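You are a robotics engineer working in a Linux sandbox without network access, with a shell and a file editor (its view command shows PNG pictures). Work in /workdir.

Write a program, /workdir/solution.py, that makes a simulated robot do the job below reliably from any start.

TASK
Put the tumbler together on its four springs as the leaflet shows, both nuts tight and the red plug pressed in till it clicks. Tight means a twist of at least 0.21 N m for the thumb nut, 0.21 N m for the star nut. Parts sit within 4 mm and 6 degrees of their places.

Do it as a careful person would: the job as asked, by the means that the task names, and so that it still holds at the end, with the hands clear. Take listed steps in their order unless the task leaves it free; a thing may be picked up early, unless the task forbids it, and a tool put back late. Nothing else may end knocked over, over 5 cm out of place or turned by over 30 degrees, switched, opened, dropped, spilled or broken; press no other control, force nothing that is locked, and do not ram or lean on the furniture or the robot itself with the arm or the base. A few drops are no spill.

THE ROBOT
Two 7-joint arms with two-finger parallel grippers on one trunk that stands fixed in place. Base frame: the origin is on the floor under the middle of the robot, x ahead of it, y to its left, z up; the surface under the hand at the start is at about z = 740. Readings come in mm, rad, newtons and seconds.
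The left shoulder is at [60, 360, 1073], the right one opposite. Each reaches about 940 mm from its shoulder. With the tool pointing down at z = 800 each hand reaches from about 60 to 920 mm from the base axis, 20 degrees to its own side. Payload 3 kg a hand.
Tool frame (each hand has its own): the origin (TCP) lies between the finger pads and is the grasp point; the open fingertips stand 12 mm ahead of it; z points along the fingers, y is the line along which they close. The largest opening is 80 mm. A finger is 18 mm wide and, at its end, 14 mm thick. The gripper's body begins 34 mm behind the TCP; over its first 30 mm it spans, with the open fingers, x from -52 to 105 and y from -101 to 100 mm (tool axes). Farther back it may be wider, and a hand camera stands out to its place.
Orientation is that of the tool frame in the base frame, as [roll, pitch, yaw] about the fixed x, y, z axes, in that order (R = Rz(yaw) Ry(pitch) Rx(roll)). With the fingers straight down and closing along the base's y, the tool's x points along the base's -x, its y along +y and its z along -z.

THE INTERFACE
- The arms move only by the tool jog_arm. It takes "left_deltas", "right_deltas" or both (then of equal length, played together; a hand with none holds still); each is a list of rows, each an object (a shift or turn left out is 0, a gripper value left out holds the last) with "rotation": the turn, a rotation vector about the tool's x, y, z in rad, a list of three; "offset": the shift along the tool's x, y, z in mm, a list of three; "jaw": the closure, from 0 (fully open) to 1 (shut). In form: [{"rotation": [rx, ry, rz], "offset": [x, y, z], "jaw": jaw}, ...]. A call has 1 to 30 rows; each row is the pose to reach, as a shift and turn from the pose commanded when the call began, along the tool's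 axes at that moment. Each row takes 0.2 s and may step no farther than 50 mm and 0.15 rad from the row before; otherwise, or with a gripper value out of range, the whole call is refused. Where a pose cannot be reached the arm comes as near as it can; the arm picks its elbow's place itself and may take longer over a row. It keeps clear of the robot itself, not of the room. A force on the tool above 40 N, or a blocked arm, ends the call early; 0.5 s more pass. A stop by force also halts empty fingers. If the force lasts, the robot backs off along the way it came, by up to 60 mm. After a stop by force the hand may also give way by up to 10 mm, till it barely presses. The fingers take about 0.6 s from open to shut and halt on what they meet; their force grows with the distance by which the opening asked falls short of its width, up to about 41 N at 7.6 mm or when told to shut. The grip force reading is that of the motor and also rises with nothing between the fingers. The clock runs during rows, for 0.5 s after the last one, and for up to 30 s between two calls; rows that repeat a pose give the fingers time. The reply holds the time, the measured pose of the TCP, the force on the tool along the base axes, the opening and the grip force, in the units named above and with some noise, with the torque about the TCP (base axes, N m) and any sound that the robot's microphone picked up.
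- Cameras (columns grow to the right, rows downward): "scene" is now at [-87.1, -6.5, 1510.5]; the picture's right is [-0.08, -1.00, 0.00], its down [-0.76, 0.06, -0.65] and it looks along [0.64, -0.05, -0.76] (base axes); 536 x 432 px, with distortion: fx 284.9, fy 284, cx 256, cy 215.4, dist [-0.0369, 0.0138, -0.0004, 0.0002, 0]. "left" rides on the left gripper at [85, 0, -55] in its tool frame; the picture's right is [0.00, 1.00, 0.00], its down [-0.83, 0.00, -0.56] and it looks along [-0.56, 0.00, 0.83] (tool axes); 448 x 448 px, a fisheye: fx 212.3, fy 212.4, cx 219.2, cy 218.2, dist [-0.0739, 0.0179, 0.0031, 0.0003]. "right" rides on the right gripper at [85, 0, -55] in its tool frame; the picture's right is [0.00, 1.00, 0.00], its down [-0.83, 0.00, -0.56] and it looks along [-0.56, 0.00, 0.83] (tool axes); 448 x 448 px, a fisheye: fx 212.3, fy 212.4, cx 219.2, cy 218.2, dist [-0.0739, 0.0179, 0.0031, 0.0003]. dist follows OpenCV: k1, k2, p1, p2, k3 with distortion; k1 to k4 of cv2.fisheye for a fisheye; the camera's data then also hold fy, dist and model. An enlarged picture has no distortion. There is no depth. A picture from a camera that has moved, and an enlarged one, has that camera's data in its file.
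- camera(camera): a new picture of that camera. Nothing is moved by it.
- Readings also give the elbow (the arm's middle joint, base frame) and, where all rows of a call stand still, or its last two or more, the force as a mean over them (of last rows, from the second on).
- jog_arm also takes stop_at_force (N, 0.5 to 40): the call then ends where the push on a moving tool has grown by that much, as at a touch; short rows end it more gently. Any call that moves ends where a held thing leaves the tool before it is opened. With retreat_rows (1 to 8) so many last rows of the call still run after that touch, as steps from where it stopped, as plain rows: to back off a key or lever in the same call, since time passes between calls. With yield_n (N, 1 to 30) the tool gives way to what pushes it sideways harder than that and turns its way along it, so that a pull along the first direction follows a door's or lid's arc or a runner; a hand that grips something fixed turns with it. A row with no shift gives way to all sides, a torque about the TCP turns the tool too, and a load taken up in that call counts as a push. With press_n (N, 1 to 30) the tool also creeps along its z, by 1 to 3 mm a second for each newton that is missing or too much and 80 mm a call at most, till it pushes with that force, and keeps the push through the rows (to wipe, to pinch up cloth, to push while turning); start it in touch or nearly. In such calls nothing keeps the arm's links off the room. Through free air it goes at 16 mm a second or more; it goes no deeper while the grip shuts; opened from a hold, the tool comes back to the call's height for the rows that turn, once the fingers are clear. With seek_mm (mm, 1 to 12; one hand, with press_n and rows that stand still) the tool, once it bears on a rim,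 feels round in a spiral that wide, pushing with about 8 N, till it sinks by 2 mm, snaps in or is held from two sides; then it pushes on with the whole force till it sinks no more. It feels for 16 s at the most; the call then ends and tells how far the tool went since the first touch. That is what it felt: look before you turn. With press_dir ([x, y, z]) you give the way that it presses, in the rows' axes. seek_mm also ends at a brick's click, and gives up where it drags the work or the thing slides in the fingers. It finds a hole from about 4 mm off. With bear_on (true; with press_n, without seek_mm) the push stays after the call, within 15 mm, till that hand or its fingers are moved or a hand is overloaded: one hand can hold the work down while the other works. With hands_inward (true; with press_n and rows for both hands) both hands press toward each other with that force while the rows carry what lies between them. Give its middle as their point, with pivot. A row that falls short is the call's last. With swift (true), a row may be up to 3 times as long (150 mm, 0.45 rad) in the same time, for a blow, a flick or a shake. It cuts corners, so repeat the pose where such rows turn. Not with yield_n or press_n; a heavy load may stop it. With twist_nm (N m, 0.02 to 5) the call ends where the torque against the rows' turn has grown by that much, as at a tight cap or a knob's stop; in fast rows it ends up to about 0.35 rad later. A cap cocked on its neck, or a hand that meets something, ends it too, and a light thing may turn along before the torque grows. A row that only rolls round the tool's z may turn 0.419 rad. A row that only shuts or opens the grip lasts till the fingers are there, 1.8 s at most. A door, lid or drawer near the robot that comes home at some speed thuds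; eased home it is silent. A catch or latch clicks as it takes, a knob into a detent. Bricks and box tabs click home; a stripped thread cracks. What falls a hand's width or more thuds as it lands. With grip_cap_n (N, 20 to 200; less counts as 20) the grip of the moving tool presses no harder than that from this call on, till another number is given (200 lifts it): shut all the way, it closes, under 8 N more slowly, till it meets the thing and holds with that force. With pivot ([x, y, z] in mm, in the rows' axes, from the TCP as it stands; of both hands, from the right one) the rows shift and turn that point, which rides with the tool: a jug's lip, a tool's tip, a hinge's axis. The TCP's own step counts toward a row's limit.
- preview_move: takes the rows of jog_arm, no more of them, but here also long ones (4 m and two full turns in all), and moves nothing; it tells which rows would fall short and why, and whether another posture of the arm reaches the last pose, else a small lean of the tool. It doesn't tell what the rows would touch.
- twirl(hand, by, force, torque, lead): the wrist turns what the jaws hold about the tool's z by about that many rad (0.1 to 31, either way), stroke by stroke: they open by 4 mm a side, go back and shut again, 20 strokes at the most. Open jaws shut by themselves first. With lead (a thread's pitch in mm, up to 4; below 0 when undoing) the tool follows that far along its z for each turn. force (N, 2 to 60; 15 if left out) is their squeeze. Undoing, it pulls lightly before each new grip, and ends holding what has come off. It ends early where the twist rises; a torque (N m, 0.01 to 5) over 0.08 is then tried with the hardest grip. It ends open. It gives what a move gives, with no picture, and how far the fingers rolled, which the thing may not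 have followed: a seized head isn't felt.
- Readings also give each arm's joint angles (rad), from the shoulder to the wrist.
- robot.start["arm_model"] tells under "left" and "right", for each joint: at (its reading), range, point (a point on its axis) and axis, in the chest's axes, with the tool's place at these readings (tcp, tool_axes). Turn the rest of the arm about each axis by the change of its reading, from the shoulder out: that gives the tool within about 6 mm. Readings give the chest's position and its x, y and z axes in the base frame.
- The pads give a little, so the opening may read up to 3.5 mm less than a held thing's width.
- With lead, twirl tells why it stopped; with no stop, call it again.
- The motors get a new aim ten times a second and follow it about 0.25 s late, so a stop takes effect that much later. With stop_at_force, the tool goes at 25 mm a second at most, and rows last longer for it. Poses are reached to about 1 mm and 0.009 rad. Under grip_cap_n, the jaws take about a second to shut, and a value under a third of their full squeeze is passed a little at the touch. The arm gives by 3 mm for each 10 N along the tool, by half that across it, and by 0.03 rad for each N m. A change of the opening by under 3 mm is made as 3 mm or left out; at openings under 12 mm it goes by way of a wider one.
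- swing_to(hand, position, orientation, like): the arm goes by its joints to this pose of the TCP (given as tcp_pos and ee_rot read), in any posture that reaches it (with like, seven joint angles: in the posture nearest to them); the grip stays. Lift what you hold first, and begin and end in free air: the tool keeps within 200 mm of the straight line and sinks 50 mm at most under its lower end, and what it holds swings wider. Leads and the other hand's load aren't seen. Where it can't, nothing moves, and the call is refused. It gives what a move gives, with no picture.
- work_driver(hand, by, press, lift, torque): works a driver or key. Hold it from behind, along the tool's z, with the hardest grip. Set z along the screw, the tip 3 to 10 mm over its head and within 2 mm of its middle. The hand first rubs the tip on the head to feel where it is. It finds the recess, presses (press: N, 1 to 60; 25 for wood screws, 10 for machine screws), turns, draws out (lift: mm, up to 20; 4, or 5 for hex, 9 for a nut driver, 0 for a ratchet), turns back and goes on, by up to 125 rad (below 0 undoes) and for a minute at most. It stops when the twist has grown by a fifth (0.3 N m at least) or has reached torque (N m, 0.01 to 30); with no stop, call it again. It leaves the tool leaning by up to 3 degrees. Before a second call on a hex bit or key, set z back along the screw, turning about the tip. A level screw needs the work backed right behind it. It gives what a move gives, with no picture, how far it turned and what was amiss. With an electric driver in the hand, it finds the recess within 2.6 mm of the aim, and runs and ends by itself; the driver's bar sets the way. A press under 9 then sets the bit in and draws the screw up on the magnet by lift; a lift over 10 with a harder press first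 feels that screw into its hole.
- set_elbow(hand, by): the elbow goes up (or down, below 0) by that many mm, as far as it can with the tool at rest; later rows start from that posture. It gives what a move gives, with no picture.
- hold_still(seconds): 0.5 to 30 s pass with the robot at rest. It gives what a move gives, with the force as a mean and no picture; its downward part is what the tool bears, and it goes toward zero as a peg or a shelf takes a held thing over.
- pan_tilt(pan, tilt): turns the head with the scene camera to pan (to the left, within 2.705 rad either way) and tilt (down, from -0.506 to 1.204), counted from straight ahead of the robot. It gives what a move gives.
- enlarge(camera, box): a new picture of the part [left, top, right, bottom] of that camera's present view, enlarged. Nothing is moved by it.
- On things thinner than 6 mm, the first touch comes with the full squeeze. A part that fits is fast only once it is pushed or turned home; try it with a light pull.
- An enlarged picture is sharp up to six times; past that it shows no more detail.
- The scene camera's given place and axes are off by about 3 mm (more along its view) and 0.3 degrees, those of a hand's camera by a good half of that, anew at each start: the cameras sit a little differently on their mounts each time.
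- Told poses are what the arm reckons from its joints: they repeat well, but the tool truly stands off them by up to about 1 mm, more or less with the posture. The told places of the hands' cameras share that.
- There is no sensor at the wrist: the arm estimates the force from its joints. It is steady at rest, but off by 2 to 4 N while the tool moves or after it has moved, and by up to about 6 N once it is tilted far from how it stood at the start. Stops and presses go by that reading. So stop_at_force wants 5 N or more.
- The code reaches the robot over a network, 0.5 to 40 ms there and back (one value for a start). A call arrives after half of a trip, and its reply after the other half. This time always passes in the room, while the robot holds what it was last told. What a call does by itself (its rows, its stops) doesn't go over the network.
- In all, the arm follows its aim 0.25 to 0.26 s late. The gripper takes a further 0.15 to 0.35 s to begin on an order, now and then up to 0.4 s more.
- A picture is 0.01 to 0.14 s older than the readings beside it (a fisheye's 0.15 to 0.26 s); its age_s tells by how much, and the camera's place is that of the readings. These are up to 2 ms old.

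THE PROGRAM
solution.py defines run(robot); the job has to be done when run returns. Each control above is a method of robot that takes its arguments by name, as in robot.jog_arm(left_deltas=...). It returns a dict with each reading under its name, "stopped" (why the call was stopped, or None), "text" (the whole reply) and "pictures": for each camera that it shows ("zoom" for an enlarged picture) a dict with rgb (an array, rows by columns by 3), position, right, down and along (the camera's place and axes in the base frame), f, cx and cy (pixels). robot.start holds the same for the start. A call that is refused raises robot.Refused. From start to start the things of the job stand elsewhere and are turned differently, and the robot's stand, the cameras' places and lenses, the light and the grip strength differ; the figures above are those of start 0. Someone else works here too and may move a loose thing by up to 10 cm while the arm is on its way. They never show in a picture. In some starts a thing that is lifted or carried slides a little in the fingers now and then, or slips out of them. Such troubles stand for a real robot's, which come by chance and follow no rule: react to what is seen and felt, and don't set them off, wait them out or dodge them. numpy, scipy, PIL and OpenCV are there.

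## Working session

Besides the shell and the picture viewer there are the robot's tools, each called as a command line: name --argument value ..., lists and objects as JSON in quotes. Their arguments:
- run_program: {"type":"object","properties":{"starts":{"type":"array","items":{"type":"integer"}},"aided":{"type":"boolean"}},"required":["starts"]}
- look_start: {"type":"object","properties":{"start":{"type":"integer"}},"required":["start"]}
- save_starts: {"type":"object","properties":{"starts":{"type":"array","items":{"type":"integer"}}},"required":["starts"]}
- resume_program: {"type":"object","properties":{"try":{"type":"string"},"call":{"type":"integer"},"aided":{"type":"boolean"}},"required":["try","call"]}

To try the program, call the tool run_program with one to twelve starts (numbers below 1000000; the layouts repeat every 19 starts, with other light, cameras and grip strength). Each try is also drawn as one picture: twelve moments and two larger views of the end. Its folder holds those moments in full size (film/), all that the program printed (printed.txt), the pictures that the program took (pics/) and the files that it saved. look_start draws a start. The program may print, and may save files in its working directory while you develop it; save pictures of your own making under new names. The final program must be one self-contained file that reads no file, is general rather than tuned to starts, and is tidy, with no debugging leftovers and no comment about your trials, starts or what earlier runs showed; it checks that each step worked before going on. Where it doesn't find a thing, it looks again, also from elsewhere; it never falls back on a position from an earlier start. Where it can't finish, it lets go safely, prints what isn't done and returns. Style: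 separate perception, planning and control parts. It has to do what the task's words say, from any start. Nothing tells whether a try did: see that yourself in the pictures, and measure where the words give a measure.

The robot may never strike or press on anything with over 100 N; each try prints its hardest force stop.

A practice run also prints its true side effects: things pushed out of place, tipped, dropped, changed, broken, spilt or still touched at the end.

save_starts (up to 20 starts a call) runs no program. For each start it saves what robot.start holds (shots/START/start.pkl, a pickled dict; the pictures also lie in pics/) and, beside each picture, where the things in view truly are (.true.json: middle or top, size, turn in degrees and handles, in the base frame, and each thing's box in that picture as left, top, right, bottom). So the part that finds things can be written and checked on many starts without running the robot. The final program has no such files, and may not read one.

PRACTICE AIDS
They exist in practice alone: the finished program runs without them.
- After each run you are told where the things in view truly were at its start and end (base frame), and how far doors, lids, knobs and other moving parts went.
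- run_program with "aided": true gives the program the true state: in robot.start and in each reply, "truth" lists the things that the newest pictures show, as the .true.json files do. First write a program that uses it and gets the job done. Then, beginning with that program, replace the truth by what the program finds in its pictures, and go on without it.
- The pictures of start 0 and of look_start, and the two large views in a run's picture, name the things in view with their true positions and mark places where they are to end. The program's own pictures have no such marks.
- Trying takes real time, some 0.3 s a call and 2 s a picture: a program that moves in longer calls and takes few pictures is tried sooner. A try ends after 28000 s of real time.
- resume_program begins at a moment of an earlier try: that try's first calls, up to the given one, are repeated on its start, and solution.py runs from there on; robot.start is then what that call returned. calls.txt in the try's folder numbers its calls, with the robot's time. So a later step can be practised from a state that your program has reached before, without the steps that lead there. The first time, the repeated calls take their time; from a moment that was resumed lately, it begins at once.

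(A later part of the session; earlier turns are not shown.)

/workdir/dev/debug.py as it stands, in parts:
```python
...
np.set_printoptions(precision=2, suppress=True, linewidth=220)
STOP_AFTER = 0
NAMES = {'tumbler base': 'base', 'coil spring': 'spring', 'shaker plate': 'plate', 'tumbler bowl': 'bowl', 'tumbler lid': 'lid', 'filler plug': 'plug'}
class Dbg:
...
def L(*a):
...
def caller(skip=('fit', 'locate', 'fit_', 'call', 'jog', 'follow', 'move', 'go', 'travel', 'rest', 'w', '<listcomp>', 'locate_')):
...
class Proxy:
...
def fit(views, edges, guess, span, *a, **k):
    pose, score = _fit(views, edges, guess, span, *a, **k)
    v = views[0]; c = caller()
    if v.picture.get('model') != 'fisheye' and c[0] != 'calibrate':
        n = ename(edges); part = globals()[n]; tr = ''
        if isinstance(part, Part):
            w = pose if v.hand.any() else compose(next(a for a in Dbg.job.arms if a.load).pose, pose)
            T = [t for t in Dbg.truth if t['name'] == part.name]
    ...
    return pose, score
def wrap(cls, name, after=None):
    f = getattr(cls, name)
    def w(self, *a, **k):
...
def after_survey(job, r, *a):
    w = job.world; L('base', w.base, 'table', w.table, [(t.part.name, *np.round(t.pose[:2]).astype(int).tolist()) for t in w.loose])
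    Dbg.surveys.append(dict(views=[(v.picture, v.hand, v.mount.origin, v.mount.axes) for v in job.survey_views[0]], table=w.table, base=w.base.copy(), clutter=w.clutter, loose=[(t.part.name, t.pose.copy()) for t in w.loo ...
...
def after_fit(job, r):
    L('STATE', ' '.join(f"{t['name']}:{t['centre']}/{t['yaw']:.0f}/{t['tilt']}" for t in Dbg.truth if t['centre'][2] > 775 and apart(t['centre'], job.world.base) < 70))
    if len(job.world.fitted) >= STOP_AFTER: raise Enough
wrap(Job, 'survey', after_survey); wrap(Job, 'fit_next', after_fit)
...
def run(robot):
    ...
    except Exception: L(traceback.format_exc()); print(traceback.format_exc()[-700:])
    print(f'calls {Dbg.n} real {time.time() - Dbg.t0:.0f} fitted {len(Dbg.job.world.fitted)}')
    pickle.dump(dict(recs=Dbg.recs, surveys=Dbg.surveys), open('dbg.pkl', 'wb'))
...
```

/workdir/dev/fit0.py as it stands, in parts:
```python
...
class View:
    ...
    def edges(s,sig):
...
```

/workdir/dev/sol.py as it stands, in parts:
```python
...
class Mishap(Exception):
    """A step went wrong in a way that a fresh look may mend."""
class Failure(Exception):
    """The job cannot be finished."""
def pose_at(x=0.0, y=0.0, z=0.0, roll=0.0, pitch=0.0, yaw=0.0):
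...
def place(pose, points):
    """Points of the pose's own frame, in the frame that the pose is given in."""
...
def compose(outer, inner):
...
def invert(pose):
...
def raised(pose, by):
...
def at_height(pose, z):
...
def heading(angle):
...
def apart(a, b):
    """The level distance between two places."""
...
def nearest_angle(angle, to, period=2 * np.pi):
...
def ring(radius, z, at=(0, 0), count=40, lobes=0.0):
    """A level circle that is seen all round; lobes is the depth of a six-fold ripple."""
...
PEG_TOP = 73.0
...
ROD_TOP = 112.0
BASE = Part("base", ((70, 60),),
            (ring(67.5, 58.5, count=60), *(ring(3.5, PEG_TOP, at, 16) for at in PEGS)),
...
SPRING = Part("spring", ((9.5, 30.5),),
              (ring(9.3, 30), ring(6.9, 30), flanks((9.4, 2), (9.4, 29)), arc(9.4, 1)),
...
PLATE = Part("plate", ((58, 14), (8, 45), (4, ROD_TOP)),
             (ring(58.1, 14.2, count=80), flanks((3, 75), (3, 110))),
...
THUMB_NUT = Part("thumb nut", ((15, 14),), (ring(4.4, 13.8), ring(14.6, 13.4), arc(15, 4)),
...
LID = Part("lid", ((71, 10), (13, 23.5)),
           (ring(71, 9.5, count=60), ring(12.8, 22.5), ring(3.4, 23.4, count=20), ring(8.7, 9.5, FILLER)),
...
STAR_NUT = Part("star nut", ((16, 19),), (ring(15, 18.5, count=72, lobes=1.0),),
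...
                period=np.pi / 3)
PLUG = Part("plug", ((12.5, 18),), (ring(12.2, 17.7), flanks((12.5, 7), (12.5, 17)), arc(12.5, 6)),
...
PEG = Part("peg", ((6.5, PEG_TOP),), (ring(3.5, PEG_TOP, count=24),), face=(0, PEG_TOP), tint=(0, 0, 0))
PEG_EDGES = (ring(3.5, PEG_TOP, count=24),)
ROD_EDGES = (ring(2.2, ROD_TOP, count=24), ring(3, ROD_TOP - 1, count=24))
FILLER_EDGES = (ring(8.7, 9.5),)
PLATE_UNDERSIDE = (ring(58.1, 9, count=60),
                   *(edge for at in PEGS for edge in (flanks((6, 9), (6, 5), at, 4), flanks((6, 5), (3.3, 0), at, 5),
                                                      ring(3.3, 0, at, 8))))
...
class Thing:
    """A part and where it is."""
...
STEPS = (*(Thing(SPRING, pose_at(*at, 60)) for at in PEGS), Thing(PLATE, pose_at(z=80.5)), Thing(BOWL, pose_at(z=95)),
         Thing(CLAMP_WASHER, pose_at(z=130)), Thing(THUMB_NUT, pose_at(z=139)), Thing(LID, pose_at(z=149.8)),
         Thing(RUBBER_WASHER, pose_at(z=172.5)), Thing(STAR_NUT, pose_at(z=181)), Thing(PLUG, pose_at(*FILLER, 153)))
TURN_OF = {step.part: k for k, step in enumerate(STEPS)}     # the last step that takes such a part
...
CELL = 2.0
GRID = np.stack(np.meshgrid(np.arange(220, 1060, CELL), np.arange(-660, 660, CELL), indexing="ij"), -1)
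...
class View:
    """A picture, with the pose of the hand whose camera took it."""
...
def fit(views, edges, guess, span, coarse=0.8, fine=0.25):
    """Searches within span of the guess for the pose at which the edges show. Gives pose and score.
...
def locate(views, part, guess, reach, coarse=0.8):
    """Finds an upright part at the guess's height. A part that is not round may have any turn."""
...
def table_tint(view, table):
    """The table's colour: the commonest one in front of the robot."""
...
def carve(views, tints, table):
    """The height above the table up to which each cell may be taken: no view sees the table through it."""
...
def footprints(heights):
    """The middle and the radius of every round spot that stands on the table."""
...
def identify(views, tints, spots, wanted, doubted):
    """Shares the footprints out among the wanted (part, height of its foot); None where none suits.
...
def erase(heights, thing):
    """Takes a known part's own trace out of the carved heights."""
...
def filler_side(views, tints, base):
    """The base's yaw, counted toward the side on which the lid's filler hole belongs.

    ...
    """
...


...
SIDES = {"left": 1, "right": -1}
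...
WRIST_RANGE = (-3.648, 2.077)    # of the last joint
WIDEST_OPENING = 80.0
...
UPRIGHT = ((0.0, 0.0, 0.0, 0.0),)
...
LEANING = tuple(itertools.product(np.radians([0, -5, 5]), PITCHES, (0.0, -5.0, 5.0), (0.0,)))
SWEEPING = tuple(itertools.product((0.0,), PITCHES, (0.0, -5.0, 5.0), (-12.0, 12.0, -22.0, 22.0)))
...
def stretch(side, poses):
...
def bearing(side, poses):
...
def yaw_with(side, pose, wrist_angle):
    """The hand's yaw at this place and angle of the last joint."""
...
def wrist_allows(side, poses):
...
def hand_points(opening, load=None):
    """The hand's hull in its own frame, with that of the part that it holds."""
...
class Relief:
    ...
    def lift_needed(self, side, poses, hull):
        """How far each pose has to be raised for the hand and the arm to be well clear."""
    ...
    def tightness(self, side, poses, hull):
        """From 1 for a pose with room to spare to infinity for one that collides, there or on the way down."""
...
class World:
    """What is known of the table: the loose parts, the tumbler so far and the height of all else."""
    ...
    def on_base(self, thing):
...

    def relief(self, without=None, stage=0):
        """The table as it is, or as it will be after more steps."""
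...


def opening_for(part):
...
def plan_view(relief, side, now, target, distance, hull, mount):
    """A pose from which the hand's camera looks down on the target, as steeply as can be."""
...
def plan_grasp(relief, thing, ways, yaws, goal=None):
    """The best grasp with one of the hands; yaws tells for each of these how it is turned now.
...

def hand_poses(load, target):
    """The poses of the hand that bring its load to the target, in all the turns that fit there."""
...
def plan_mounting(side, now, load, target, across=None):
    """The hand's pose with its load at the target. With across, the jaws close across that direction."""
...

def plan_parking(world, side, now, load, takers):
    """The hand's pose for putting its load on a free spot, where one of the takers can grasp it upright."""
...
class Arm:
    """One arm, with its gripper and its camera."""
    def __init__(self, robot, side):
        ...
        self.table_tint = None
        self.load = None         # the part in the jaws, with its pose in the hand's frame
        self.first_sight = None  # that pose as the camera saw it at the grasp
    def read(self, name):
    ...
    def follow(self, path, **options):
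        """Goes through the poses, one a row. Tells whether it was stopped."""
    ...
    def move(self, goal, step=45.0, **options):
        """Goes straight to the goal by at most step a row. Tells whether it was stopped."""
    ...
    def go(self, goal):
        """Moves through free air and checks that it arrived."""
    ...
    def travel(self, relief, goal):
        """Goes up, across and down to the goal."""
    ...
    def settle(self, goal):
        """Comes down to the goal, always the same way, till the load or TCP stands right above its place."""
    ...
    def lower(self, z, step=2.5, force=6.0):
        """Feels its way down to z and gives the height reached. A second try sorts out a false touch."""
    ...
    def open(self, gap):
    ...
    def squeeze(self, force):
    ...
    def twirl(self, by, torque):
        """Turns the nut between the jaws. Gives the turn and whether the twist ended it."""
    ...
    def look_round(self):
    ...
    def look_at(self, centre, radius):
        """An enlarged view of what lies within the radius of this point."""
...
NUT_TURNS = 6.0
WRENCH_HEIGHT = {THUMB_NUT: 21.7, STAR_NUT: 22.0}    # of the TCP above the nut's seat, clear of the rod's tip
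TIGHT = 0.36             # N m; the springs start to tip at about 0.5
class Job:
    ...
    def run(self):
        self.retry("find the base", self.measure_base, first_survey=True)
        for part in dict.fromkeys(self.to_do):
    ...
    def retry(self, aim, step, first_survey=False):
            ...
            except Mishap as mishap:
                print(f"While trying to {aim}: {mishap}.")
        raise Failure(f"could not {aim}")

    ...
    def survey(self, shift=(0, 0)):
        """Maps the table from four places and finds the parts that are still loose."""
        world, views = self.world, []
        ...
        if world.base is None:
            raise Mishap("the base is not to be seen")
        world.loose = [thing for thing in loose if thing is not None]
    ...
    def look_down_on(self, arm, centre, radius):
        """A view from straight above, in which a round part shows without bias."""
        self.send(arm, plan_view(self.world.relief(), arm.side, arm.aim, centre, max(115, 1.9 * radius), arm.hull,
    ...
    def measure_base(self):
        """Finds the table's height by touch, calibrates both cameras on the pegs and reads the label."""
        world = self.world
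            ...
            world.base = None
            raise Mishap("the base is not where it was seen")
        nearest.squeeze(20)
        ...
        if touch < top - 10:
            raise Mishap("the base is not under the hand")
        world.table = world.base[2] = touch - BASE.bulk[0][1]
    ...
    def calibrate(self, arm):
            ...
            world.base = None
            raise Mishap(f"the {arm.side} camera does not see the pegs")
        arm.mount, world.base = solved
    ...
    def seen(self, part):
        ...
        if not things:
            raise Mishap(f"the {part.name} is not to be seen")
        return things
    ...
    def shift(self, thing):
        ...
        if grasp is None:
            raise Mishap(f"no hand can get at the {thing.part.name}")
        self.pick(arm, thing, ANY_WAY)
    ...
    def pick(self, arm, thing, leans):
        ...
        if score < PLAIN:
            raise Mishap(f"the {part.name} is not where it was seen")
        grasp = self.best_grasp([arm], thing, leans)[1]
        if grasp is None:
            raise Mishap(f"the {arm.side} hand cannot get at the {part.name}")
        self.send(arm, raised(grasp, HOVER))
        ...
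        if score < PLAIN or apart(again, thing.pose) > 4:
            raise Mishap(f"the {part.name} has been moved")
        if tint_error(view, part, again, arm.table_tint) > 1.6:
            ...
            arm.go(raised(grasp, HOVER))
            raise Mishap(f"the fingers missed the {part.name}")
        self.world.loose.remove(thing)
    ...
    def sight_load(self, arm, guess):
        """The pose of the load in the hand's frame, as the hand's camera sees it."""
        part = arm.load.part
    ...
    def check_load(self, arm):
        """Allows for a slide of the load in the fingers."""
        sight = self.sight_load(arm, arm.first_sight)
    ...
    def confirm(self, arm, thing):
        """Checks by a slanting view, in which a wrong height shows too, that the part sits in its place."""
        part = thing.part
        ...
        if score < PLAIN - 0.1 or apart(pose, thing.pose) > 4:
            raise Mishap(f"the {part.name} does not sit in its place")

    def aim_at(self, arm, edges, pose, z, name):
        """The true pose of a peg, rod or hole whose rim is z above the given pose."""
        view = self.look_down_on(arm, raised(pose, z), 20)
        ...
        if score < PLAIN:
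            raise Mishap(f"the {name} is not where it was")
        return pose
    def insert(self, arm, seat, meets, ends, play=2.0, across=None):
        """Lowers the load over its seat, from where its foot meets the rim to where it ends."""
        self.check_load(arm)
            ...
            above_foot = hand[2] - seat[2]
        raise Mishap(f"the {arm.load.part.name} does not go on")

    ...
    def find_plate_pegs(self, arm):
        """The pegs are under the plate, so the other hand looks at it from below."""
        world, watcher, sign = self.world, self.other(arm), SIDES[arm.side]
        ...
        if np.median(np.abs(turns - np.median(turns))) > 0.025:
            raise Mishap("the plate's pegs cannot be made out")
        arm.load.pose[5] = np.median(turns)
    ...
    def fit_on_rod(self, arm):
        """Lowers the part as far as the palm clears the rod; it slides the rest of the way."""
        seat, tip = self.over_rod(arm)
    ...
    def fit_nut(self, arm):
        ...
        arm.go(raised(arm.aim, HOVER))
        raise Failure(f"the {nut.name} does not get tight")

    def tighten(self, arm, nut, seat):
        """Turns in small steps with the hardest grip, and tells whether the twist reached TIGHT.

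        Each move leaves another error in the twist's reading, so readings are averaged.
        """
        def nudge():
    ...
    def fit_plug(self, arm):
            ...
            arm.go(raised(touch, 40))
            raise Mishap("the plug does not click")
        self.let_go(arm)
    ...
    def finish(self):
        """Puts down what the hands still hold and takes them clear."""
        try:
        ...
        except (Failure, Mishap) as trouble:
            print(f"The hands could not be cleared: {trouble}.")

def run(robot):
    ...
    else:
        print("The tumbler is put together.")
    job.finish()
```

```bash
cd /workdir; python - <<'EOF'
p='src/a_head.py'; s=open(p).read()
s=s.replace('PEG_EDGES = (ring(3.5, PEG_TOP, count=24),)\n','')
open(p,'w').write(s)
p='src/b_perception.py'; s=open(p).read(); s=s.replace("PEG_EDGES","PEG.edges"); open(p,'w').write(s)
p='src/c_planning.py'; s=open(p).read()
s=s.replace('''def hand_poses(load''','''def ways_for(part):
    """A sweeping finger would topple a tall part."""
    return LEANING + (SWEEPING if part.height < 20 else ())


def hand_poses(load''')
old=s[s.index("def plan_parking"):]
new='''def plan_parking(world, side, now, load, fitters):
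    """The hand's pose for putting its load on a free spot, where one of the fitters can take it upright."""
    relief, later = world.relief(), world.relief(stage=TURN_OF[load.part])
    room = CELL * ndimage.distance_transform_edt(relief.tops == 0)[::10, ::10]
    spots = GRID[::10, ::10][(room > load.part.radius + 35) & (GRID[::10, ::10, 0] > 360)]
    hull = hand_points(opening_for(load.part), load)
    for spot in sorted(spots, key=lambda spot: apart(spot, now) + 0.5 * apart(spot, world.base)):
        target = pose_at(*spot, world.table)
        takers = {fitter: 0.0 for fitter in fitters if stretch(fitter, raised(target, 20)) < 670}
        if not takers or apart(spot, world.base) < 150 + load.part.radius:
            continue
        poses = hand_poses(load, target)
        poses = poses[wrist_allows(side, poses) & (stretch(side, poses) < 690)]
        poses = poses[relief.tightness(side, poses, hull) < 2]
        if len(poses) and plan_grasp(later, Thing(load.part, target), UPRIGHT, takers).cost < 4:
            return poses[np.argmin(np.abs(poses[:, 5] - now[5]))]
    raise Failure(f"there is no free spot for the {load.part.name}")


'''
s=s.replace(old,new); open(p,'w').write(s)
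EOF
cat > src/e_job.py <<'EOF'
# ---------------------------------------------------------------------------------------------
# The job
# ---------------------------------------------------------------------------------------------

NOMINAL_TABLE = 740.0
HOVER = 100.0            # above a grasp
PLAIN = 0.33             # the least score of a part that is really there
EASY = 6.5               # the highest cost of a grasp that leaves room to spare
SURVEY_SHIFTS = ((0, 0), (-50, 90), (-50, -90))
SEARCH = [np.zeros(2)] + [reach * heading(k * np.pi / 3 + reach) for reach in (1.3, 2.6) for k in (0, 3, 1, 4, 2, 5)]
NUT_TURNS = 6.0
WRENCH_HEIGHT = {THUMB_NUT: 21.7, STAR_NUT: 22.0}    # of the TCP above the nut's seat, clear of the rod's tip
TIGHT = 0.36             # N m; the springs start to tip at about 0.5


class Job:
    def __init__(self, robot):
        self.arms = {side: Arm(robot, side) for side in SIDES}
        self.world = World(NOMINAL_TABLE)
        self.doubted = []
        self.survey_views = None

    def run(self):
        self.retry("find the base", self.measure_base, look_first=True)
        for step in STEPS:
            self.retry(f"fit the {step.part.name}", self.fit_next)

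    def retry(self, aim, action, look_first=False):
        for attempt in range(6):
            try:
                if attempt or look_first:
                    self.empty_hands()
                    self.survey(SURVEY_SHIFTS[attempt // 2])
                return action()
            except Mishap as mishap:
                print(f"While trying to {aim}: {mishap}.")
        raise Failure(f"could not {aim}")

    # Sharing the room between the arms

    def park(self, arm):
        spot = pose_at(380, 520 * SIDES[arm.side], self.world.table + 360)
        if apart(arm.aim, spot) > 1:
            arm.travel(self.world.relief(), spot + pose_at(yaw=np.clip(arm.aim[5], -1.2, 1.2)))

    def other(self, arm):
        return next(other for other in self.arms.values() if other is not arm)

    def send(self, arm, goal):
        self.park(self.other(arm))
        arm.travel(self.world.relief(), goal)

    def nearest_arm(self, pose):
        return self.arms[min(SIDES, key=lambda side: stretch(side, pose_at(*pose[:3])))]

    def fitters(self):
        """The sides whose arms reach the top of the tumbler."""
        return [side for side in SIDES if stretch(side, pose_at(*self.world.base[:2], self.world.table + 270)) < 700]

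    def empty_hands(self):
        for arm in self.arms.values():
            if arm.load is not None:
                self.put_aside(arm)

    # Looking

    def survey(self, shift=(0, 0)):
        """Maps the table from four places and finds the parts that are still loose."""
        world, views = self.world, []
        for arm in self.arms.values():
            arm.go(at_height(arm.aim, max(arm.aim[2], world.table + 330)))
            arm.open(WIDEST_OPENING)
        for side, arm in self.arms.items():
            for x, yaw in ((480, 0), (730, -SIDES[side] * np.pi)):
                self.send(arm, pose_at(x + shift[0], 190 * SIDES[side] - 40 + shift[1], world.table + 330, yaw=yaw))
                views.append(arm.look_round())
            arm.table_tint = table_tint(views[-2], world.table)
        tints = [table_tint(view, world.table) for view in views]
        self.survey_views = views, tints
        heights = carve(views, tints, world.table)
        cover = world.cover()
        wanted = [(cover.part, world.table + cover.pose[2])] + [(step.part, world.table) for step in STEPS[world.done:]]
        tumbler, *loose = identify(views, tints, footprints(heights), wanted, self.doubted)
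        if world.base is None:
            if tumbler is None:
                raise Mishap("the base is not to be seen")
            world.base = tumbler.pose
        elif tumbler is not None and apart(tumbler.pose, world.base) > 15:
            world.base[:2] = tumbler.pose[:2]
        world.loose = [thing for thing in loose if thing is not None]
        for thing in [Thing(BASE, world.base), *world.loose]:
            erase(heights, thing)
        world.clutter = heights
        self.refine_base()

    def refine_base(self):
        """Corrects the base's pose by a close look at the widest part on top."""
        world = self.world
        cover = world.on_base(world.cover())
        view = self.look_down_on(self.nearest_arm(cover.pose), raised(cover.pose, cover.part.bulk[0][1] + 12), 90)
        pose, score = locate([view], cover.part, cover.pose, 18)
        if score < PLAIN and not world.done:
            world.base = None
            raise Mishap("the base is not where it was seen")
        if score >= PLAIN and apart(pose, world.base) > 1:
            world.base[:2] = pose[:2]
            world.base[5] = pose[5] if cover.part is BASE else world.base[5]

    def look_down_on(self, arm, centre, radius):
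        """A view from straight above, in which a round part shows without bias."""
        self.send(arm, plan_view(self.world.relief(), arm.side, arm.aim, centre, max(115, 1.9 * radius), arm.hull,
                                 arm.mount))
        return arm.look_at(centre, radius)

    def measure_base(self):
        """Finds the table's height by touch, calibrates both cameras on the pegs and reads the label."""
        world = self.world
        arm, top = self.nearest_arm(world.base), world.table + BASE.height
        arm.squeeze(20)
        self.send(arm, pose_at(*world.base[:2], top + 45, yaw=arm.aim[5]))
        touch = arm.lower(top, step=1.5) - 12
        arm.go(at_height(arm.aim, top + 45))
        if abs(touch - top) > 10:
            raise Mishap("the base is not under the hand")
        world.table = world.base[2] = touch - BASE.height
        self.calibrate(arm)
        self.calibrate(self.other(arm))
        self.survey()
        world.base[5] = filler_side(*self.survey_views, world.base)

    def calibrate(self, arm):
        world, views = self.world, []
        arm.open(WIDEST_OPENING)
        wrist_angles = np.linspace(WRIST_RANGE[0] + 0.45, WRIST_RANGE[1] - 0.45, 4)
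        for height, angles in ((205, wrist_angles[::-1]), (115, wrist_angles)):
            for angle in angles:
                pose = pose_at(*world.base[:2], world.table + height, yaw=yaw_with(arm.side, world.base, angle))
                pose[:2] -= max(0, stretch(arm.side, pose) - 690) * heading(bearing(arm.side, pose))
                self.send(arm, pose)
                views.append(arm.look_at(raised(world.base, PEG_TOP), 62))
        solved = calibrate(views, world.base)
        if solved is None:
            world.base = None
            raise Mishap(f"the {arm.side} camera does not see the pegs")
        arm.mount, world.base = solved

    # Picking up and putting aside

    def best_grasp(self, sides, thing, ways, stage=0):
        goal = self.world.base if thing.part is LID and ways == UPRIGHT else None
        return plan_grasp(self.world.relief(thing, stage), thing, ways, {s: self.arms[s].aim[5] for s in sides}, goal)

    def clear_the_way(self):
        """Moves those loose parts that the next step would put out of the hands' reach."""
        for thing in list(self.world.loose):
            def cost(stage):
                return self.best_grasp(SIDES, thing, ways_for(thing.part), stage).cost

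            turn, done = TURN_OF[thing.part], self.world.done
            if done < turn and cost(turn) > EASY and min(cost(turn), cost(done + 1)) > cost(done) + 1:
                self.shift(thing)

    def shift(self, thing):
        """Takes a part in whatever way there is room for, and puts it where it can be taken upright."""
        side = self.best_grasp(SIDES, thing, ways_for(thing.part)).side
        if side is None:
            raise Mishap(f"no hand can get at the {thing.part.name}")
        self.pick(self.arms[side], thing, ways_for(thing.part))
        return self.put_aside(self.arms[side])

    def fetch(self, part):
        """Takes the part upright with an arm that can fit it, and gives that arm."""
        things = [thing for thing in self.world.loose if thing.part is part]
        if not things:
            raise Mishap(f"the {part.name} is not to be seen")
        thing = min(things, key=lambda thing: self.best_grasp(SIDES, thing, ways_for(part)).cost)
        for _ in range(3):
            self.inspect(thing)
            grasp = self.best_grasp(self.fitters(), thing, UPRIGHT)
            if grasp.cost < EASY:
                self.pick(self.arms[grasp.side], thing, UPRIGHT)
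                return self.arms[grasp.side]
            thing = self.shift(thing)
        raise Mishap(f"the {part.name} cannot be taken upright")

    def inspect(self, thing, arm=None):
        """Measures a loose part's pose from straight above, unless that hand has just done so."""
        part = thing.part
        arm = arm or self.arms[self.best_grasp(SIDES, thing, ways_for(part)).side or self.nearest_arm(thing.pose).side]
        if arm.inspected == (thing, arm.aim.tobytes()):
            return
        view = self.look_down_on(arm, raised(thing.pose, part.bulk[0][1]), part.radius + 20)
        pose, score = locate([view], part, thing.pose, 12)
        if score < PLAIN or tint_error(view, part, pose, arm.table_tint) > 2:
            self.doubted.append(thing)
            raise Mishap(f"the {part.name} is not where it was seen")
        thing.pose, arm.inspected = pose, (thing, arm.aim.tobytes())

    def pick(self, arm, thing, ways):
        part = thing.part
        self.inspect(thing, arm)
        grasp = self.best_grasp([arm.side], thing, ways)
        if grasp.side is None:
            raise Mishap(f"the {arm.side} hand cannot get at the {part.name}")
        arm.open(grasp.opening)
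        self.send(arm, raised(grasp.pose, HOVER))
        view = arm.look_at(raised(thing.pose, part.bulk[0][1]), part.radius + 18)
        again, score = locate([view], part, thing.pose, 10)
        if score < PLAIN - 0.1 or apart(again, thing.pose) > 5:
            raise Mishap(f"the {part.name} has been moved")
        if arm.lower(grasp.pose[2] + 14, step=5, force=8) < grasp.pose[2] + 17:
            arm.settle(raised(grasp.pose, 4))
            arm.lower(grasp.pose[2], force=8)
        blocked = arm.pose[2] > grasp.pose[2] + 2.5
        if not blocked:
            arm.squeeze(part.squeeze)
        if blocked or not -4.5 < arm.gap - part.grip_width < 2.5:
            arm.open(grasp.opening)
            arm.go(raised(grasp.pose, HOVER))
            raise Mishap(f"the fingers missed the {part.name}")
        self.world.loose.remove(thing)
        arm.load = Thing(part, compose(invert(arm.pose), thing.pose))
        arm.load.pose[1] = part.grip_aside * np.sign(arm.load.pose[1]) + part.grip_z * -np.sin(arm.pose[3])
        arm.first_sight = self.sight_load(arm, arm.load.pose)
        arm.go(raised(arm.aim, 25))

    def sight_load(self, arm, guess):
        """The pose of the load in the hand's frame, as the hand's camera sees it."""
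        part = arm.load.part
        view = arm.look_at(compose(arm.pose, raised(arm.load.pose, part.bulk[0][1])), part.radius + 12)
        return fit([View(view.picture, pose_at(), arm.mount)], part.edges, guess, pose_at(3, 0, 3, pitch=0.1))[0]

    def check_load(self, arm):
        """Allows for a slide of the load in the fingers."""
        sight = self.sight_load(arm, arm.first_sight)
        slide = sight - arm.first_sight

    def put_aside(self, arm):
        load = arm.load
        goal = plan_parking(self.world, arm.side, arm.aim, load, self.fitters())
        self.send(arm, raised(goal, 25))
        self.check_load(arm)
        arm.lower(goal[2] - 1)
        thing = Thing(load.part, pose_at(*place(arm.pose, load.pose[:3])[:2], self.world.table,
                                         yaw=arm.pose[5] + load.pose[5]))
        self.let_go(arm)
        self.world.loose.append(thing)
        return thing

    def let_go(self, arm):
        arm.open(max(arm.gap + 12, 24))
        arm.go(raised(arm.aim, HOVER))

    # Fitting

    def fit_next(self):
        world = self.world
        part = STEPS[world.done].part
        ways_to_fit = {SPRING: self.fit_spring, PLATE: self.fit_plate, THUMB_NUT: self.fit_nut,
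                       STAR_NUT: self.fit_nut, PLUG: self.fit_plug}
        self.clear_the_way()
        arm = self.fetch(part)
        seat = ways_to_fit.get(part, self.fit_on_rod)(arm, world.on_base(STEPS[world.done]).pose)
        self.confirm(arm, Thing(part, seat))
        world.done += 1

    def confirm(self, arm, thing):
        """Checks by a slanting view, in which a wrong height shows too, that the part sits in its place."""
        part = thing.part
        view = arm.look_at(raised(thing.pose, part.bulk[0][1]), part.radius + 15)
        pose, score = locate([view], part, thing.pose, 6)
        if score < PLAIN - 0.1 or apart(pose, thing.pose) > 4:
            raise Mishap(f"the {part.name} does not sit in its place")

    def aim_at(self, arm, edges, pose, z, name):
        """The true pose of a peg, rod or hole whose rim is z above the given pose."""
        view = self.look_down_on(arm, raised(pose, z), 20)
        pose, score = fit([view], edges, pose, pose_at(6, 6), coarse=0.5)
        if score < PLAIN:
            raise Mishap(f"the {name} is not where it was")
        return pose

    def insert(self, arm, seat, meets, ends, play=2.0, across=None):
        """Lowers the load over its seat, from where its foot meets the rim to where it ends."""
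        for shift in SEARCH:
            self.check_load(arm)
            hand = plan_mounting(arm.side, arm.aim, arm.load, seat, across) + pose_at(*shift)
            above_foot = hand[2] - seat[2]
            self.send(arm, at_height(hand, meets + above_foot + 30))
            arm.settle(at_height(hand, meets + above_foot + 4))
            if arm.lower(ends + above_foot - 1) < ends + above_foot + play:
                return
            arm.go(at_height(arm.aim, meets + above_foot + 30))
        raise Mishap(f"the {arm.load.part.name} does not go on")

    def fit_spring(self, arm, seat):
        peg = self.aim_at(arm, PEG.edges, at_height(seat, self.world.table), PEG_TOP, "peg")
        seat = at_height(peg, seat[2])
        self.insert(arm, seat, peg[2] + PEG_TOP, seat[2])
        self.let_go(arm)
        return seat

    def fit_plate(self, arm, seat):
        world = self.world
        self.find_plate_pegs(arm)
        view = self.look_down_on(arm, world.base + pose_at(*-40 * heading(arm.aim[5]), BASE.height), 110)
        base, score = fit([view], BASE.edges[:1], world.base, pose_at(6, 6))
        if score < PLAIN - 0.1 or apart(base, world.base) > 2:
            raise Mishap("the base is not where it was")
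        self.insert(arm, seat, world.table + BASE.height + SPRING.height, seat[2])
        self.let_go(arm)
        return seat

    def find_plate_pegs(self, arm):
        """The pegs are under the plate, so the other hand looks at it from below."""
        world, watcher, sign = self.world, self.other(arm), SIDES[arm.side]
        shown = pose_at(540, 60 * sign, world.table + 340, yaw=-sign * np.pi / 2)
        self.send(arm, shown)
        watcher.open(WIDEST_OPENING)
        spot = pose_at(540, -74 * sign, world.table + 190, pitch=np.radians(-50), yaw=sign * np.pi / 2)
        watcher.travel(world.relief(), raised(spot, world.relief().lift_needed(watcher.side, spot[None], watcher.hull)[0]))
        turns = []
        for turn in (0.0, 0.35, 0.7):
            arm.go(shown + pose_at(yaw=sign * turn))
            plate = compose(arm.pose, arm.load.pose)
            view = watcher.look_at(plate, 70)
            plate = fit([view], PLATE_UNDERSIDE[:1], plate, pose_at(4, 4, 4))[0]
            plate = fit([view], PLATE_UNDERSIDE[1:], plate, pose_at(yaw=np.pi / 4))[0]
            turns.append(nearest_angle(plate[5] - arm.pose[5], turns[0] if turns else 0.0, np.pi / 2))
        arm.go(shown)
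        watcher.go(watcher.aim - pose_at(y=60 * sign))
        self.park(watcher)
        if np.median(np.abs(turns - np.median(turns))) > 0.025:
            raise Mishap("the plate's pegs cannot be made out")
        arm.load.pose[5] = np.median(turns)

    def over_rod(self, arm, seat):
        """Finds the rod. Gives the seat right under its tip, and the tip's height."""
        plate = self.world.on_base(STEPS[TURN_OF[PLATE]]).pose
        plate = self.aim_at(arm, ROD_EDGES, plate, ROD_TOP, "rod")
        return at_height(plate, seat[2]), plate[2] + ROD_TOP

    def fit_on_rod(self, arm, seat):
        """Lowers the part as far as the palm clears the rod; it slides the rest of the way."""
        seat, tip = self.over_rod(arm, seat)
        self.insert(arm, seat, tip, max(seat[2], tip - 31.5 + arm.load.pose[2]))
        self.let_go(arm)
        return seat

    def fit_nut(self, arm, seat):
        seat, tip = self.over_rod(arm, seat)
        nut = arm.load.part
        self.insert(arm, seat, tip, seat[2] + 4, play=5)
        arm.open(nut.grip_width + 10)
        arm.go(at_height(arm.aim, seat[2] + WRENCH_HEIGHT[nut]))
        turned = 0.0
        while turned < 2 * np.pi * (NUT_TURNS + 4):
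            rolled, resisted = arm.twirl(np.clip(2 * np.pi * (NUT_TURNS + 0.3) - turned, 4, 20), 0.25)
            turned += max(rolled, 1.0)
            if (resisted or turned > 2 * np.pi * NUT_TURNS) and self.tighten(arm, nut, seat):
                arm.go(raised(arm.aim, HOVER))
                return seat
        arm.go(raised(arm.aim, HOVER))
        raise Failure(f"the {nut.name} does not get tight")

    def tighten(self, arm, nut, seat):
        """Turns in small steps with the hardest grip, and tells whether the twist reached TIGHT.

        Each move leaves another error in the twist's reading, so readings are averaged.
        """
        def nudge():
            arm.follow([arm.aim - pose_at(yaw=0.02)] * 2)
            return arm.read("torque")[2], arm.read("force")[2]

        arm.open(nut.grip_width + 14)
        arm.go(pose_at(*seat[:2], seat[2] + WRENCH_HEIGHT[nut], yaw=arm.aim[5] if wrist_allows(
            arm.side, arm.aim - pose_at(yaw=1.2)) else arm.aim[5] + 1.3))
        idle = np.mean([nudge() for _ in range(8)], 0)
        arm.squeeze(200)
        felt, tight = [], False
        while not tight and len(felt) < 40:
            felt.append(nudge() - idle)
            twist, lift = np.mean(felt[-5:], 0)[0], np.mean(felt[-2:], 0)[1]
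            tight = len(felt) >= 4 and (twist > TIGHT or twist > 0.7 * TIGHT and lift > 3)
        arm.follow([arm.aim + pose_at(yaw=0.04)] * 2)
        arm.open(nut.grip_width + 14)
        return tight

    def fit_plug(self, arm, seat):
        lid = self.world.on_base(STEPS[TURN_OF[LID]]).pose
        hole = self.aim_at(arm, FILLER_EDGES, at_height(seat, lid[2]), 9.5, "filler hole")
        seat = at_height(hole, seat[2])
        self.insert(arm, seat, seat[2] + 6, seat[2] + 1, across=lid[5])
        touch, idle = arm.aim, arm.read("force")[2]
        clicked = "snap" in str(arm.readings.get("heard"))
        while not clicked and arm.read("force")[2] - idle < 32 and touch[2] - arm.aim[2] < 16:
            stopped = arm.follow([raised(arm.aim, -1.2)] * 2)
            clicked = any(sound in str(arm.readings.get("heard")) for sound in ("snap", "click"))
            if stopped:
                break
        arm.move(touch, step=4)
        if not clicked:
            arm.go(raised(touch, 40))
            raise Mishap("the plug does not click")
        self.let_go(arm)
        return seat

    def finish(self):
        """Puts down what the hands still hold and takes them clear."""
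        try:
            self.empty_hands()
            for arm in self.arms.values():
                self.park(arm)
        except (Failure, Mishap) as trouble:
            print(f"The hands could not be cleared: {trouble}.")


def run(robot):
    job = Job(robot)
    try:
        job.run()
    except (Failure, robot.Refused) as trouble:
        print(f"Stopped: {trouble}. Not fitted: {', '.join(step.part.name for step in STEPS[job.world.done:])}.")
    else:
        print("The tumbler is put together.")
    job.finish()
EOF
python - <<'EOF'
p='/workdir/src/c_planning.py'; s=open(p).read()
s=s.replace('''    def relief(self, without''','''    def cover(self):
        """The uppermost of the wide parts, in the base's frame."""
        return [thing for thing in (Thing(BASE, pose_at()), *STEPS[:self.done]) if thing.part.radius > 40][-1]

    def relief(self, without''')
open(p,'w').write(s)
p='/workdir/src/d_control.py'; s=open(p).read()
s=s.replace("        self.load = None         #","        self.inspected = None    # the loose part that it last looked down on, and from where\n        self.load = None         #")
open(p,'w').write(s)
p='/workdir/dev/debug.py'; s=open(p).read()
s=s.replace("STOP_AFTER = 0","STOP_AFTER = 6").replace("for a in Dbg.job.arms if","for a in Dbg.job.arms.values() if").replace("len(job.world.fitted)","job.world.done").replace("len(Dbg.job.world.fitted)","Dbg.job.world.done")
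s=s.replace("w = job.world; L('base', w.base, 'table', w.table, [(t.part.name, *np.round(t.pose[:2]).astype(int).tolist()) for t in w.loose])","w = job.world; L('base', w.base, ' '.join(f'{t.part.name[:5]}({t.pose[0]:.0f},{t.pose[1]:.0f})' for t in w.loose))")
s=s.replace("def wrap(cls","""_tint = tint_error
def tint_error(view, part, pose, tint):
    e = _tint(view, part, pose, tint)
    if caller()[0] == 'inspect': L('TINT', part.name, f'{e:.2f}')
    return e
def wrap(cls""")
open(p,'w').write(s)
EOF
python dev/build.py debug; python -m pyflakes dev/sol.py 2>/dev/null; python -c "import solution"
```

```text
(no output)
```

```bash
cd /workdir; ls; wc -l src/* dev/debug.py; cat src/a_head.py
```

```text
dev
pics
runs
shots
solution.py
src
start0
  184 src/a_head.py
  299 src/b_perception.py
  265 src/c_planning.py
  148 src/d_control.py
  426 src/e_job.py
  102 dev/debug.py
 1424 total
"""Puts the vibratory tumbler together, in the order that its leaflet shows.

The file has five parts: the parts list, perception, planning, control and the job itself.
Lengths are in mm, angles in rad. A pose is [x, y, z, roll, pitch, yaw]. A part's frame has its
origin in the middle of its foot. A hand's frame has its origin at the TCP, z toward the wrist,
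y along the jaws' travel and x away from the camera: with no roll or pitch the fingers point down.
"""
import itertools
from dataclasses import dataclass

import cv2
import numpy as np
from scipy import ndimage, optimize
from scipy.spatial.transform import Rotation


class Mishap(Exception):
    """A step went wrong in a way that a fresh look may mend."""


class Failure(Exception):
    """The job cannot be finished."""


def pose_at(x=0.0, y=0.0, z=0.0, roll=0.0, pitch=0.0, yaw=0.0):
    return np.array([x, y, z, roll, pitch, yaw], float)


def axes_of(pose):
    return Rotation.from_euler("xyz", pose[..., 3:]).as_matrix()


def place(pose, points):
    """Points of the pose's own frame, in the frame that the pose is given in."""
    return np.asarray(points, float) @ axes_of(pose).T + pose[:3]


def compose(outer, inner):
    angles = Rotation.from_matrix(axes_of(outer) @ axes_of(inner)).as_euler("xyz")
    angles[2] = nearest_angle(angles[2], outer[5] + inner[5])
    return np.r_[place(outer, inner[:3]), angles]


def invert(pose):
    axes = axes_of(pose).T
    return np.r_[-axes @ pose[:3], Rotation.from_matrix(axes).as_euler("xyz")]


def raised(pose, by):
    return pose + pose_at(z=by)


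def at_height(pose, z):
    return raised(pose, z - pose[2])


def heading(angle):
    return np.array([np.cos(angle), np.sin(angle)])


def apart(a, b):
    """The level distance between two places."""
    return float(np.hypot(a[0] - b[0], a[1] - b[1]))


def nearest_angle(angle, to, period=2 * np.pi):
    return angle + period * np.round((to - angle) / period)


# ---------------------------------------------------------------------------------------------
# The parts list
# ---------------------------------------------------------------------------------------------
# An edge takes the camera's place in the part's frame and gives points and their tangents.

def ring(radius, z, at=(0, 0), count=40, lobes=0.0):
    """A level circle that is seen all round; lobes is the depth of a six-fold ripple."""
    angles = np.linspace(0, 2 * np.pi, count, endpoint=False)

    def curve(a):
        r = radius + lobes * np.cos(6 * a)
        return np.c_[at[0] + r * np.cos(a), at[1] + r * np.sin(a), np.full(count, z)]

    traced = curve(angles), curve(angles + 0.01) - curve(angles - 0.01)
    return lambda eye: traced


def arc(radius, z, count=20):
    """The side of a low circle that faces the camera; it is hidden from straight above."""
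    def trace(eye):
        shown = count if np.hypot(*eye[:2]) > radius + 15 else 0
        a = np.arctan2(eye[1], eye[0]) + np.linspace(-1.2, 1.2, shown)
        return np.c_[radius * np.cos(a), radius * np.sin(a), np.full(shown, z)], np.c_[-np.sin(a), np.cos(a), 0 * a]
    return trace


def flanks(low, high, at=(0, 0), count=8):
    """The two outlines of a round wall between the circles low and high, each (radius, z)."""
    def trace(eye):
        shown = count if apart(eye, at) > high[0] + 15 else 0
        toward = np.arctan2(eye[1] - at[1], eye[0] - at[0])
        ends = np.array([[[*(at + radius * heading(toward + side)), z] for radius, z in (low, high)]
                         for side in (np.pi / 2, -np.pi / 2)])
        return (np.linspace(ends[:, 0], ends[:, 1], shown).reshape(-1, 3),
                np.tile(ends[:, 1] - ends[:, 0], (shown, 1)))
    return trace


@dataclass(frozen=True, eq=False)
class Part:
    name: str
    bulk: tuple            # (radius, top) of the cylinders that enclose it, the widest first
    edges: tuple           # what a camera sees of it from above
    face: tuple            # (radius, z) of a circle on which its colour shows
    tint: tuple            # log red/green, green/blue and brightness there, less the table's
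    grip_z: float = 0.0    # the TCP above its foot
    grip_width: float = 0.0
    grip_aside: float = 0.0
    squeeze: float = 200.0
    period: float = 0.0    # the turn after which it looks the same; 0 if it is round

    @property
    def radius(self):
        return self.bulk[0][0]

    @property
    def height(self):
        return self.bulk[-1][1]


PEGS = [42 * heading(np.pi / 4 + k * np.pi / 2) for k in range(4)]
PEG_TOP = 73.0
FILLER = (40.0, 0.0)
ROD_TOP = 112.0

BASE = Part("base", ((70, 60),),
            (ring(67.5, 58.5, count=60), *(ring(3.5, PEG_TOP, at, 16) for at in PEGS)),
            face=(58, 60), tint=(0.03, 0.8, 0.3), period=np.pi / 2)
SPRING = Part("spring", ((9.5, 30.5),),
              (ring(9.3, 30), ring(6.9, 30), flanks((9.4, 2), (9.4, 29)), arc(9.4, 1)),
              face=(5, 20), tint=(-0.17, -0.31, -0.2), grip_z=29, grip_width=19, squeeze=20)
PLATE = Part("plate", ((58, 14), (8, 45), (4, ROD_TOP)),
             (ring(58.1, 14.2, count=80), flanks((3, 75), (3, 110))),
             face=(40, 14), tint=(-0.2, -0.35, 0.3), grip_z=100, grip_width=6)
BOWL = Part("bowl", ((68.5, 60),),
            (ring(68.2, 59.8, count=60), ring(64.6, 59.8, count=60), ring(16.2, 34.8), ring(8.7, 34.8)),
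            face=(40, 20), tint=(-0.55, -0.92, -0.7), grip_z=63, grip_width=4.5, grip_aside=66.4)
CLAMP_WASHER = Part("clamp washer", ((16, 9),), (ring(4.6, 8.5), ring(16.1, 6)),
                    face=(10, 8), tint=(-0.19, -0.34, 0.3), grip_z=14.5, grip_width=30, squeeze=20)
THUMB_NUT = Part("thumb nut", ((15, 14),), (ring(4.4, 13.8), ring(14.6, 13.4), arc(15, 4)),
                 face=(9, 14), tint=(0.05, 0.66, -0.03), grip_z=18, grip_width=30, squeeze=20)
LID = Part("lid", ((71, 10), (13, 23.5)),
           (ring(71, 9.5, count=60), ring(12.8, 22.5), ring(3.4, 23.4, count=20), ring(8.7, 9.5, FILLER)),
           face=(58, 9), tint=(-0.2, -0.36, 0.45), grip_z=22.5, grip_width=25.5, period=2 * np.pi)
RUBBER_WASHER = Part("rubber washer", ((12, 8),), (ring(3.6, 8.3), ring(12, 7.7), arc(12, 0.5)),
                     face=(8, 8), tint=(0.55, -0.06, -0.57), grip_z=13.7, grip_width=22, squeeze=20)
STAR_NUT = Part("star nut", ((16, 19),), (ring(15, 18.5, count=72, lobes=1.0),),
                face=(9, 19), tint=(-0.18, -0.33, -0.82), grip_z=20, grip_width=31, squeeze=20,
                period=np.pi / 3)
PLUG = Part("plug", ((12.5, 18),), (ring(12.2, 17.7), flanks((12.5, 7), (12.5, 17)), arc(12.5, 6)),
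            face=(6, 18), tint=(0.92, -0.24, -0.72), grip_z=20, grip_width=24)

PEG = Part("peg", ((6.5, PEG_TOP),), (ring(3.5, PEG_TOP, count=24),), face=(0, PEG_TOP), tint=(0, 0, 0))
ROD_EDGES = (ring(2.2, ROD_TOP, count=24), ring(3, ROD_TOP - 1, count=24))
FILLER_EDGES = (ring(8.7, 9.5),)
PLATE_UNDERSIDE = (ring(58.1, 9, count=60),
                   *(edge for at in PEGS for edge in (flanks((6, 9), (6, 5), at, 4), flanks((6, 5), (3.3, 0), at, 5),
                                                      ring(3.3, 0, at, 8))))
LABEL_Z, LABEL_TURN = 25.0, -np.pi / 2   # the label's middle on the base's wall, seen from the filler's side


@dataclass(eq=False)
class Thing:
    """A part and where it is."""
    part: Part
    pose: np.ndarray


# The leaflet's steps: each part with its seat in the base's frame.
STEPS = (*(Thing(SPRING, pose_at(*at, 60)) for at in PEGS), Thing(PLATE, pose_at(z=80.5)), Thing(BOWL, pose_at(z=95)),
         Thing(CLAMP_WASHER, pose_at(z=130)), Thing(THUMB_NUT, pose_at(z=139)), Thing(LID, pose_at(z=149.8)),
         Thing(RUBBER_WASHER, pose_at(z=172.5)), Thing(STAR_NUT, pose_at(z=181)), Thing(PLUG, pose_at(*FILLER, 153)))
TURN_OF = {step.part: k for k, step in enumerate(STEPS)}     # the last step that takes such a part
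```

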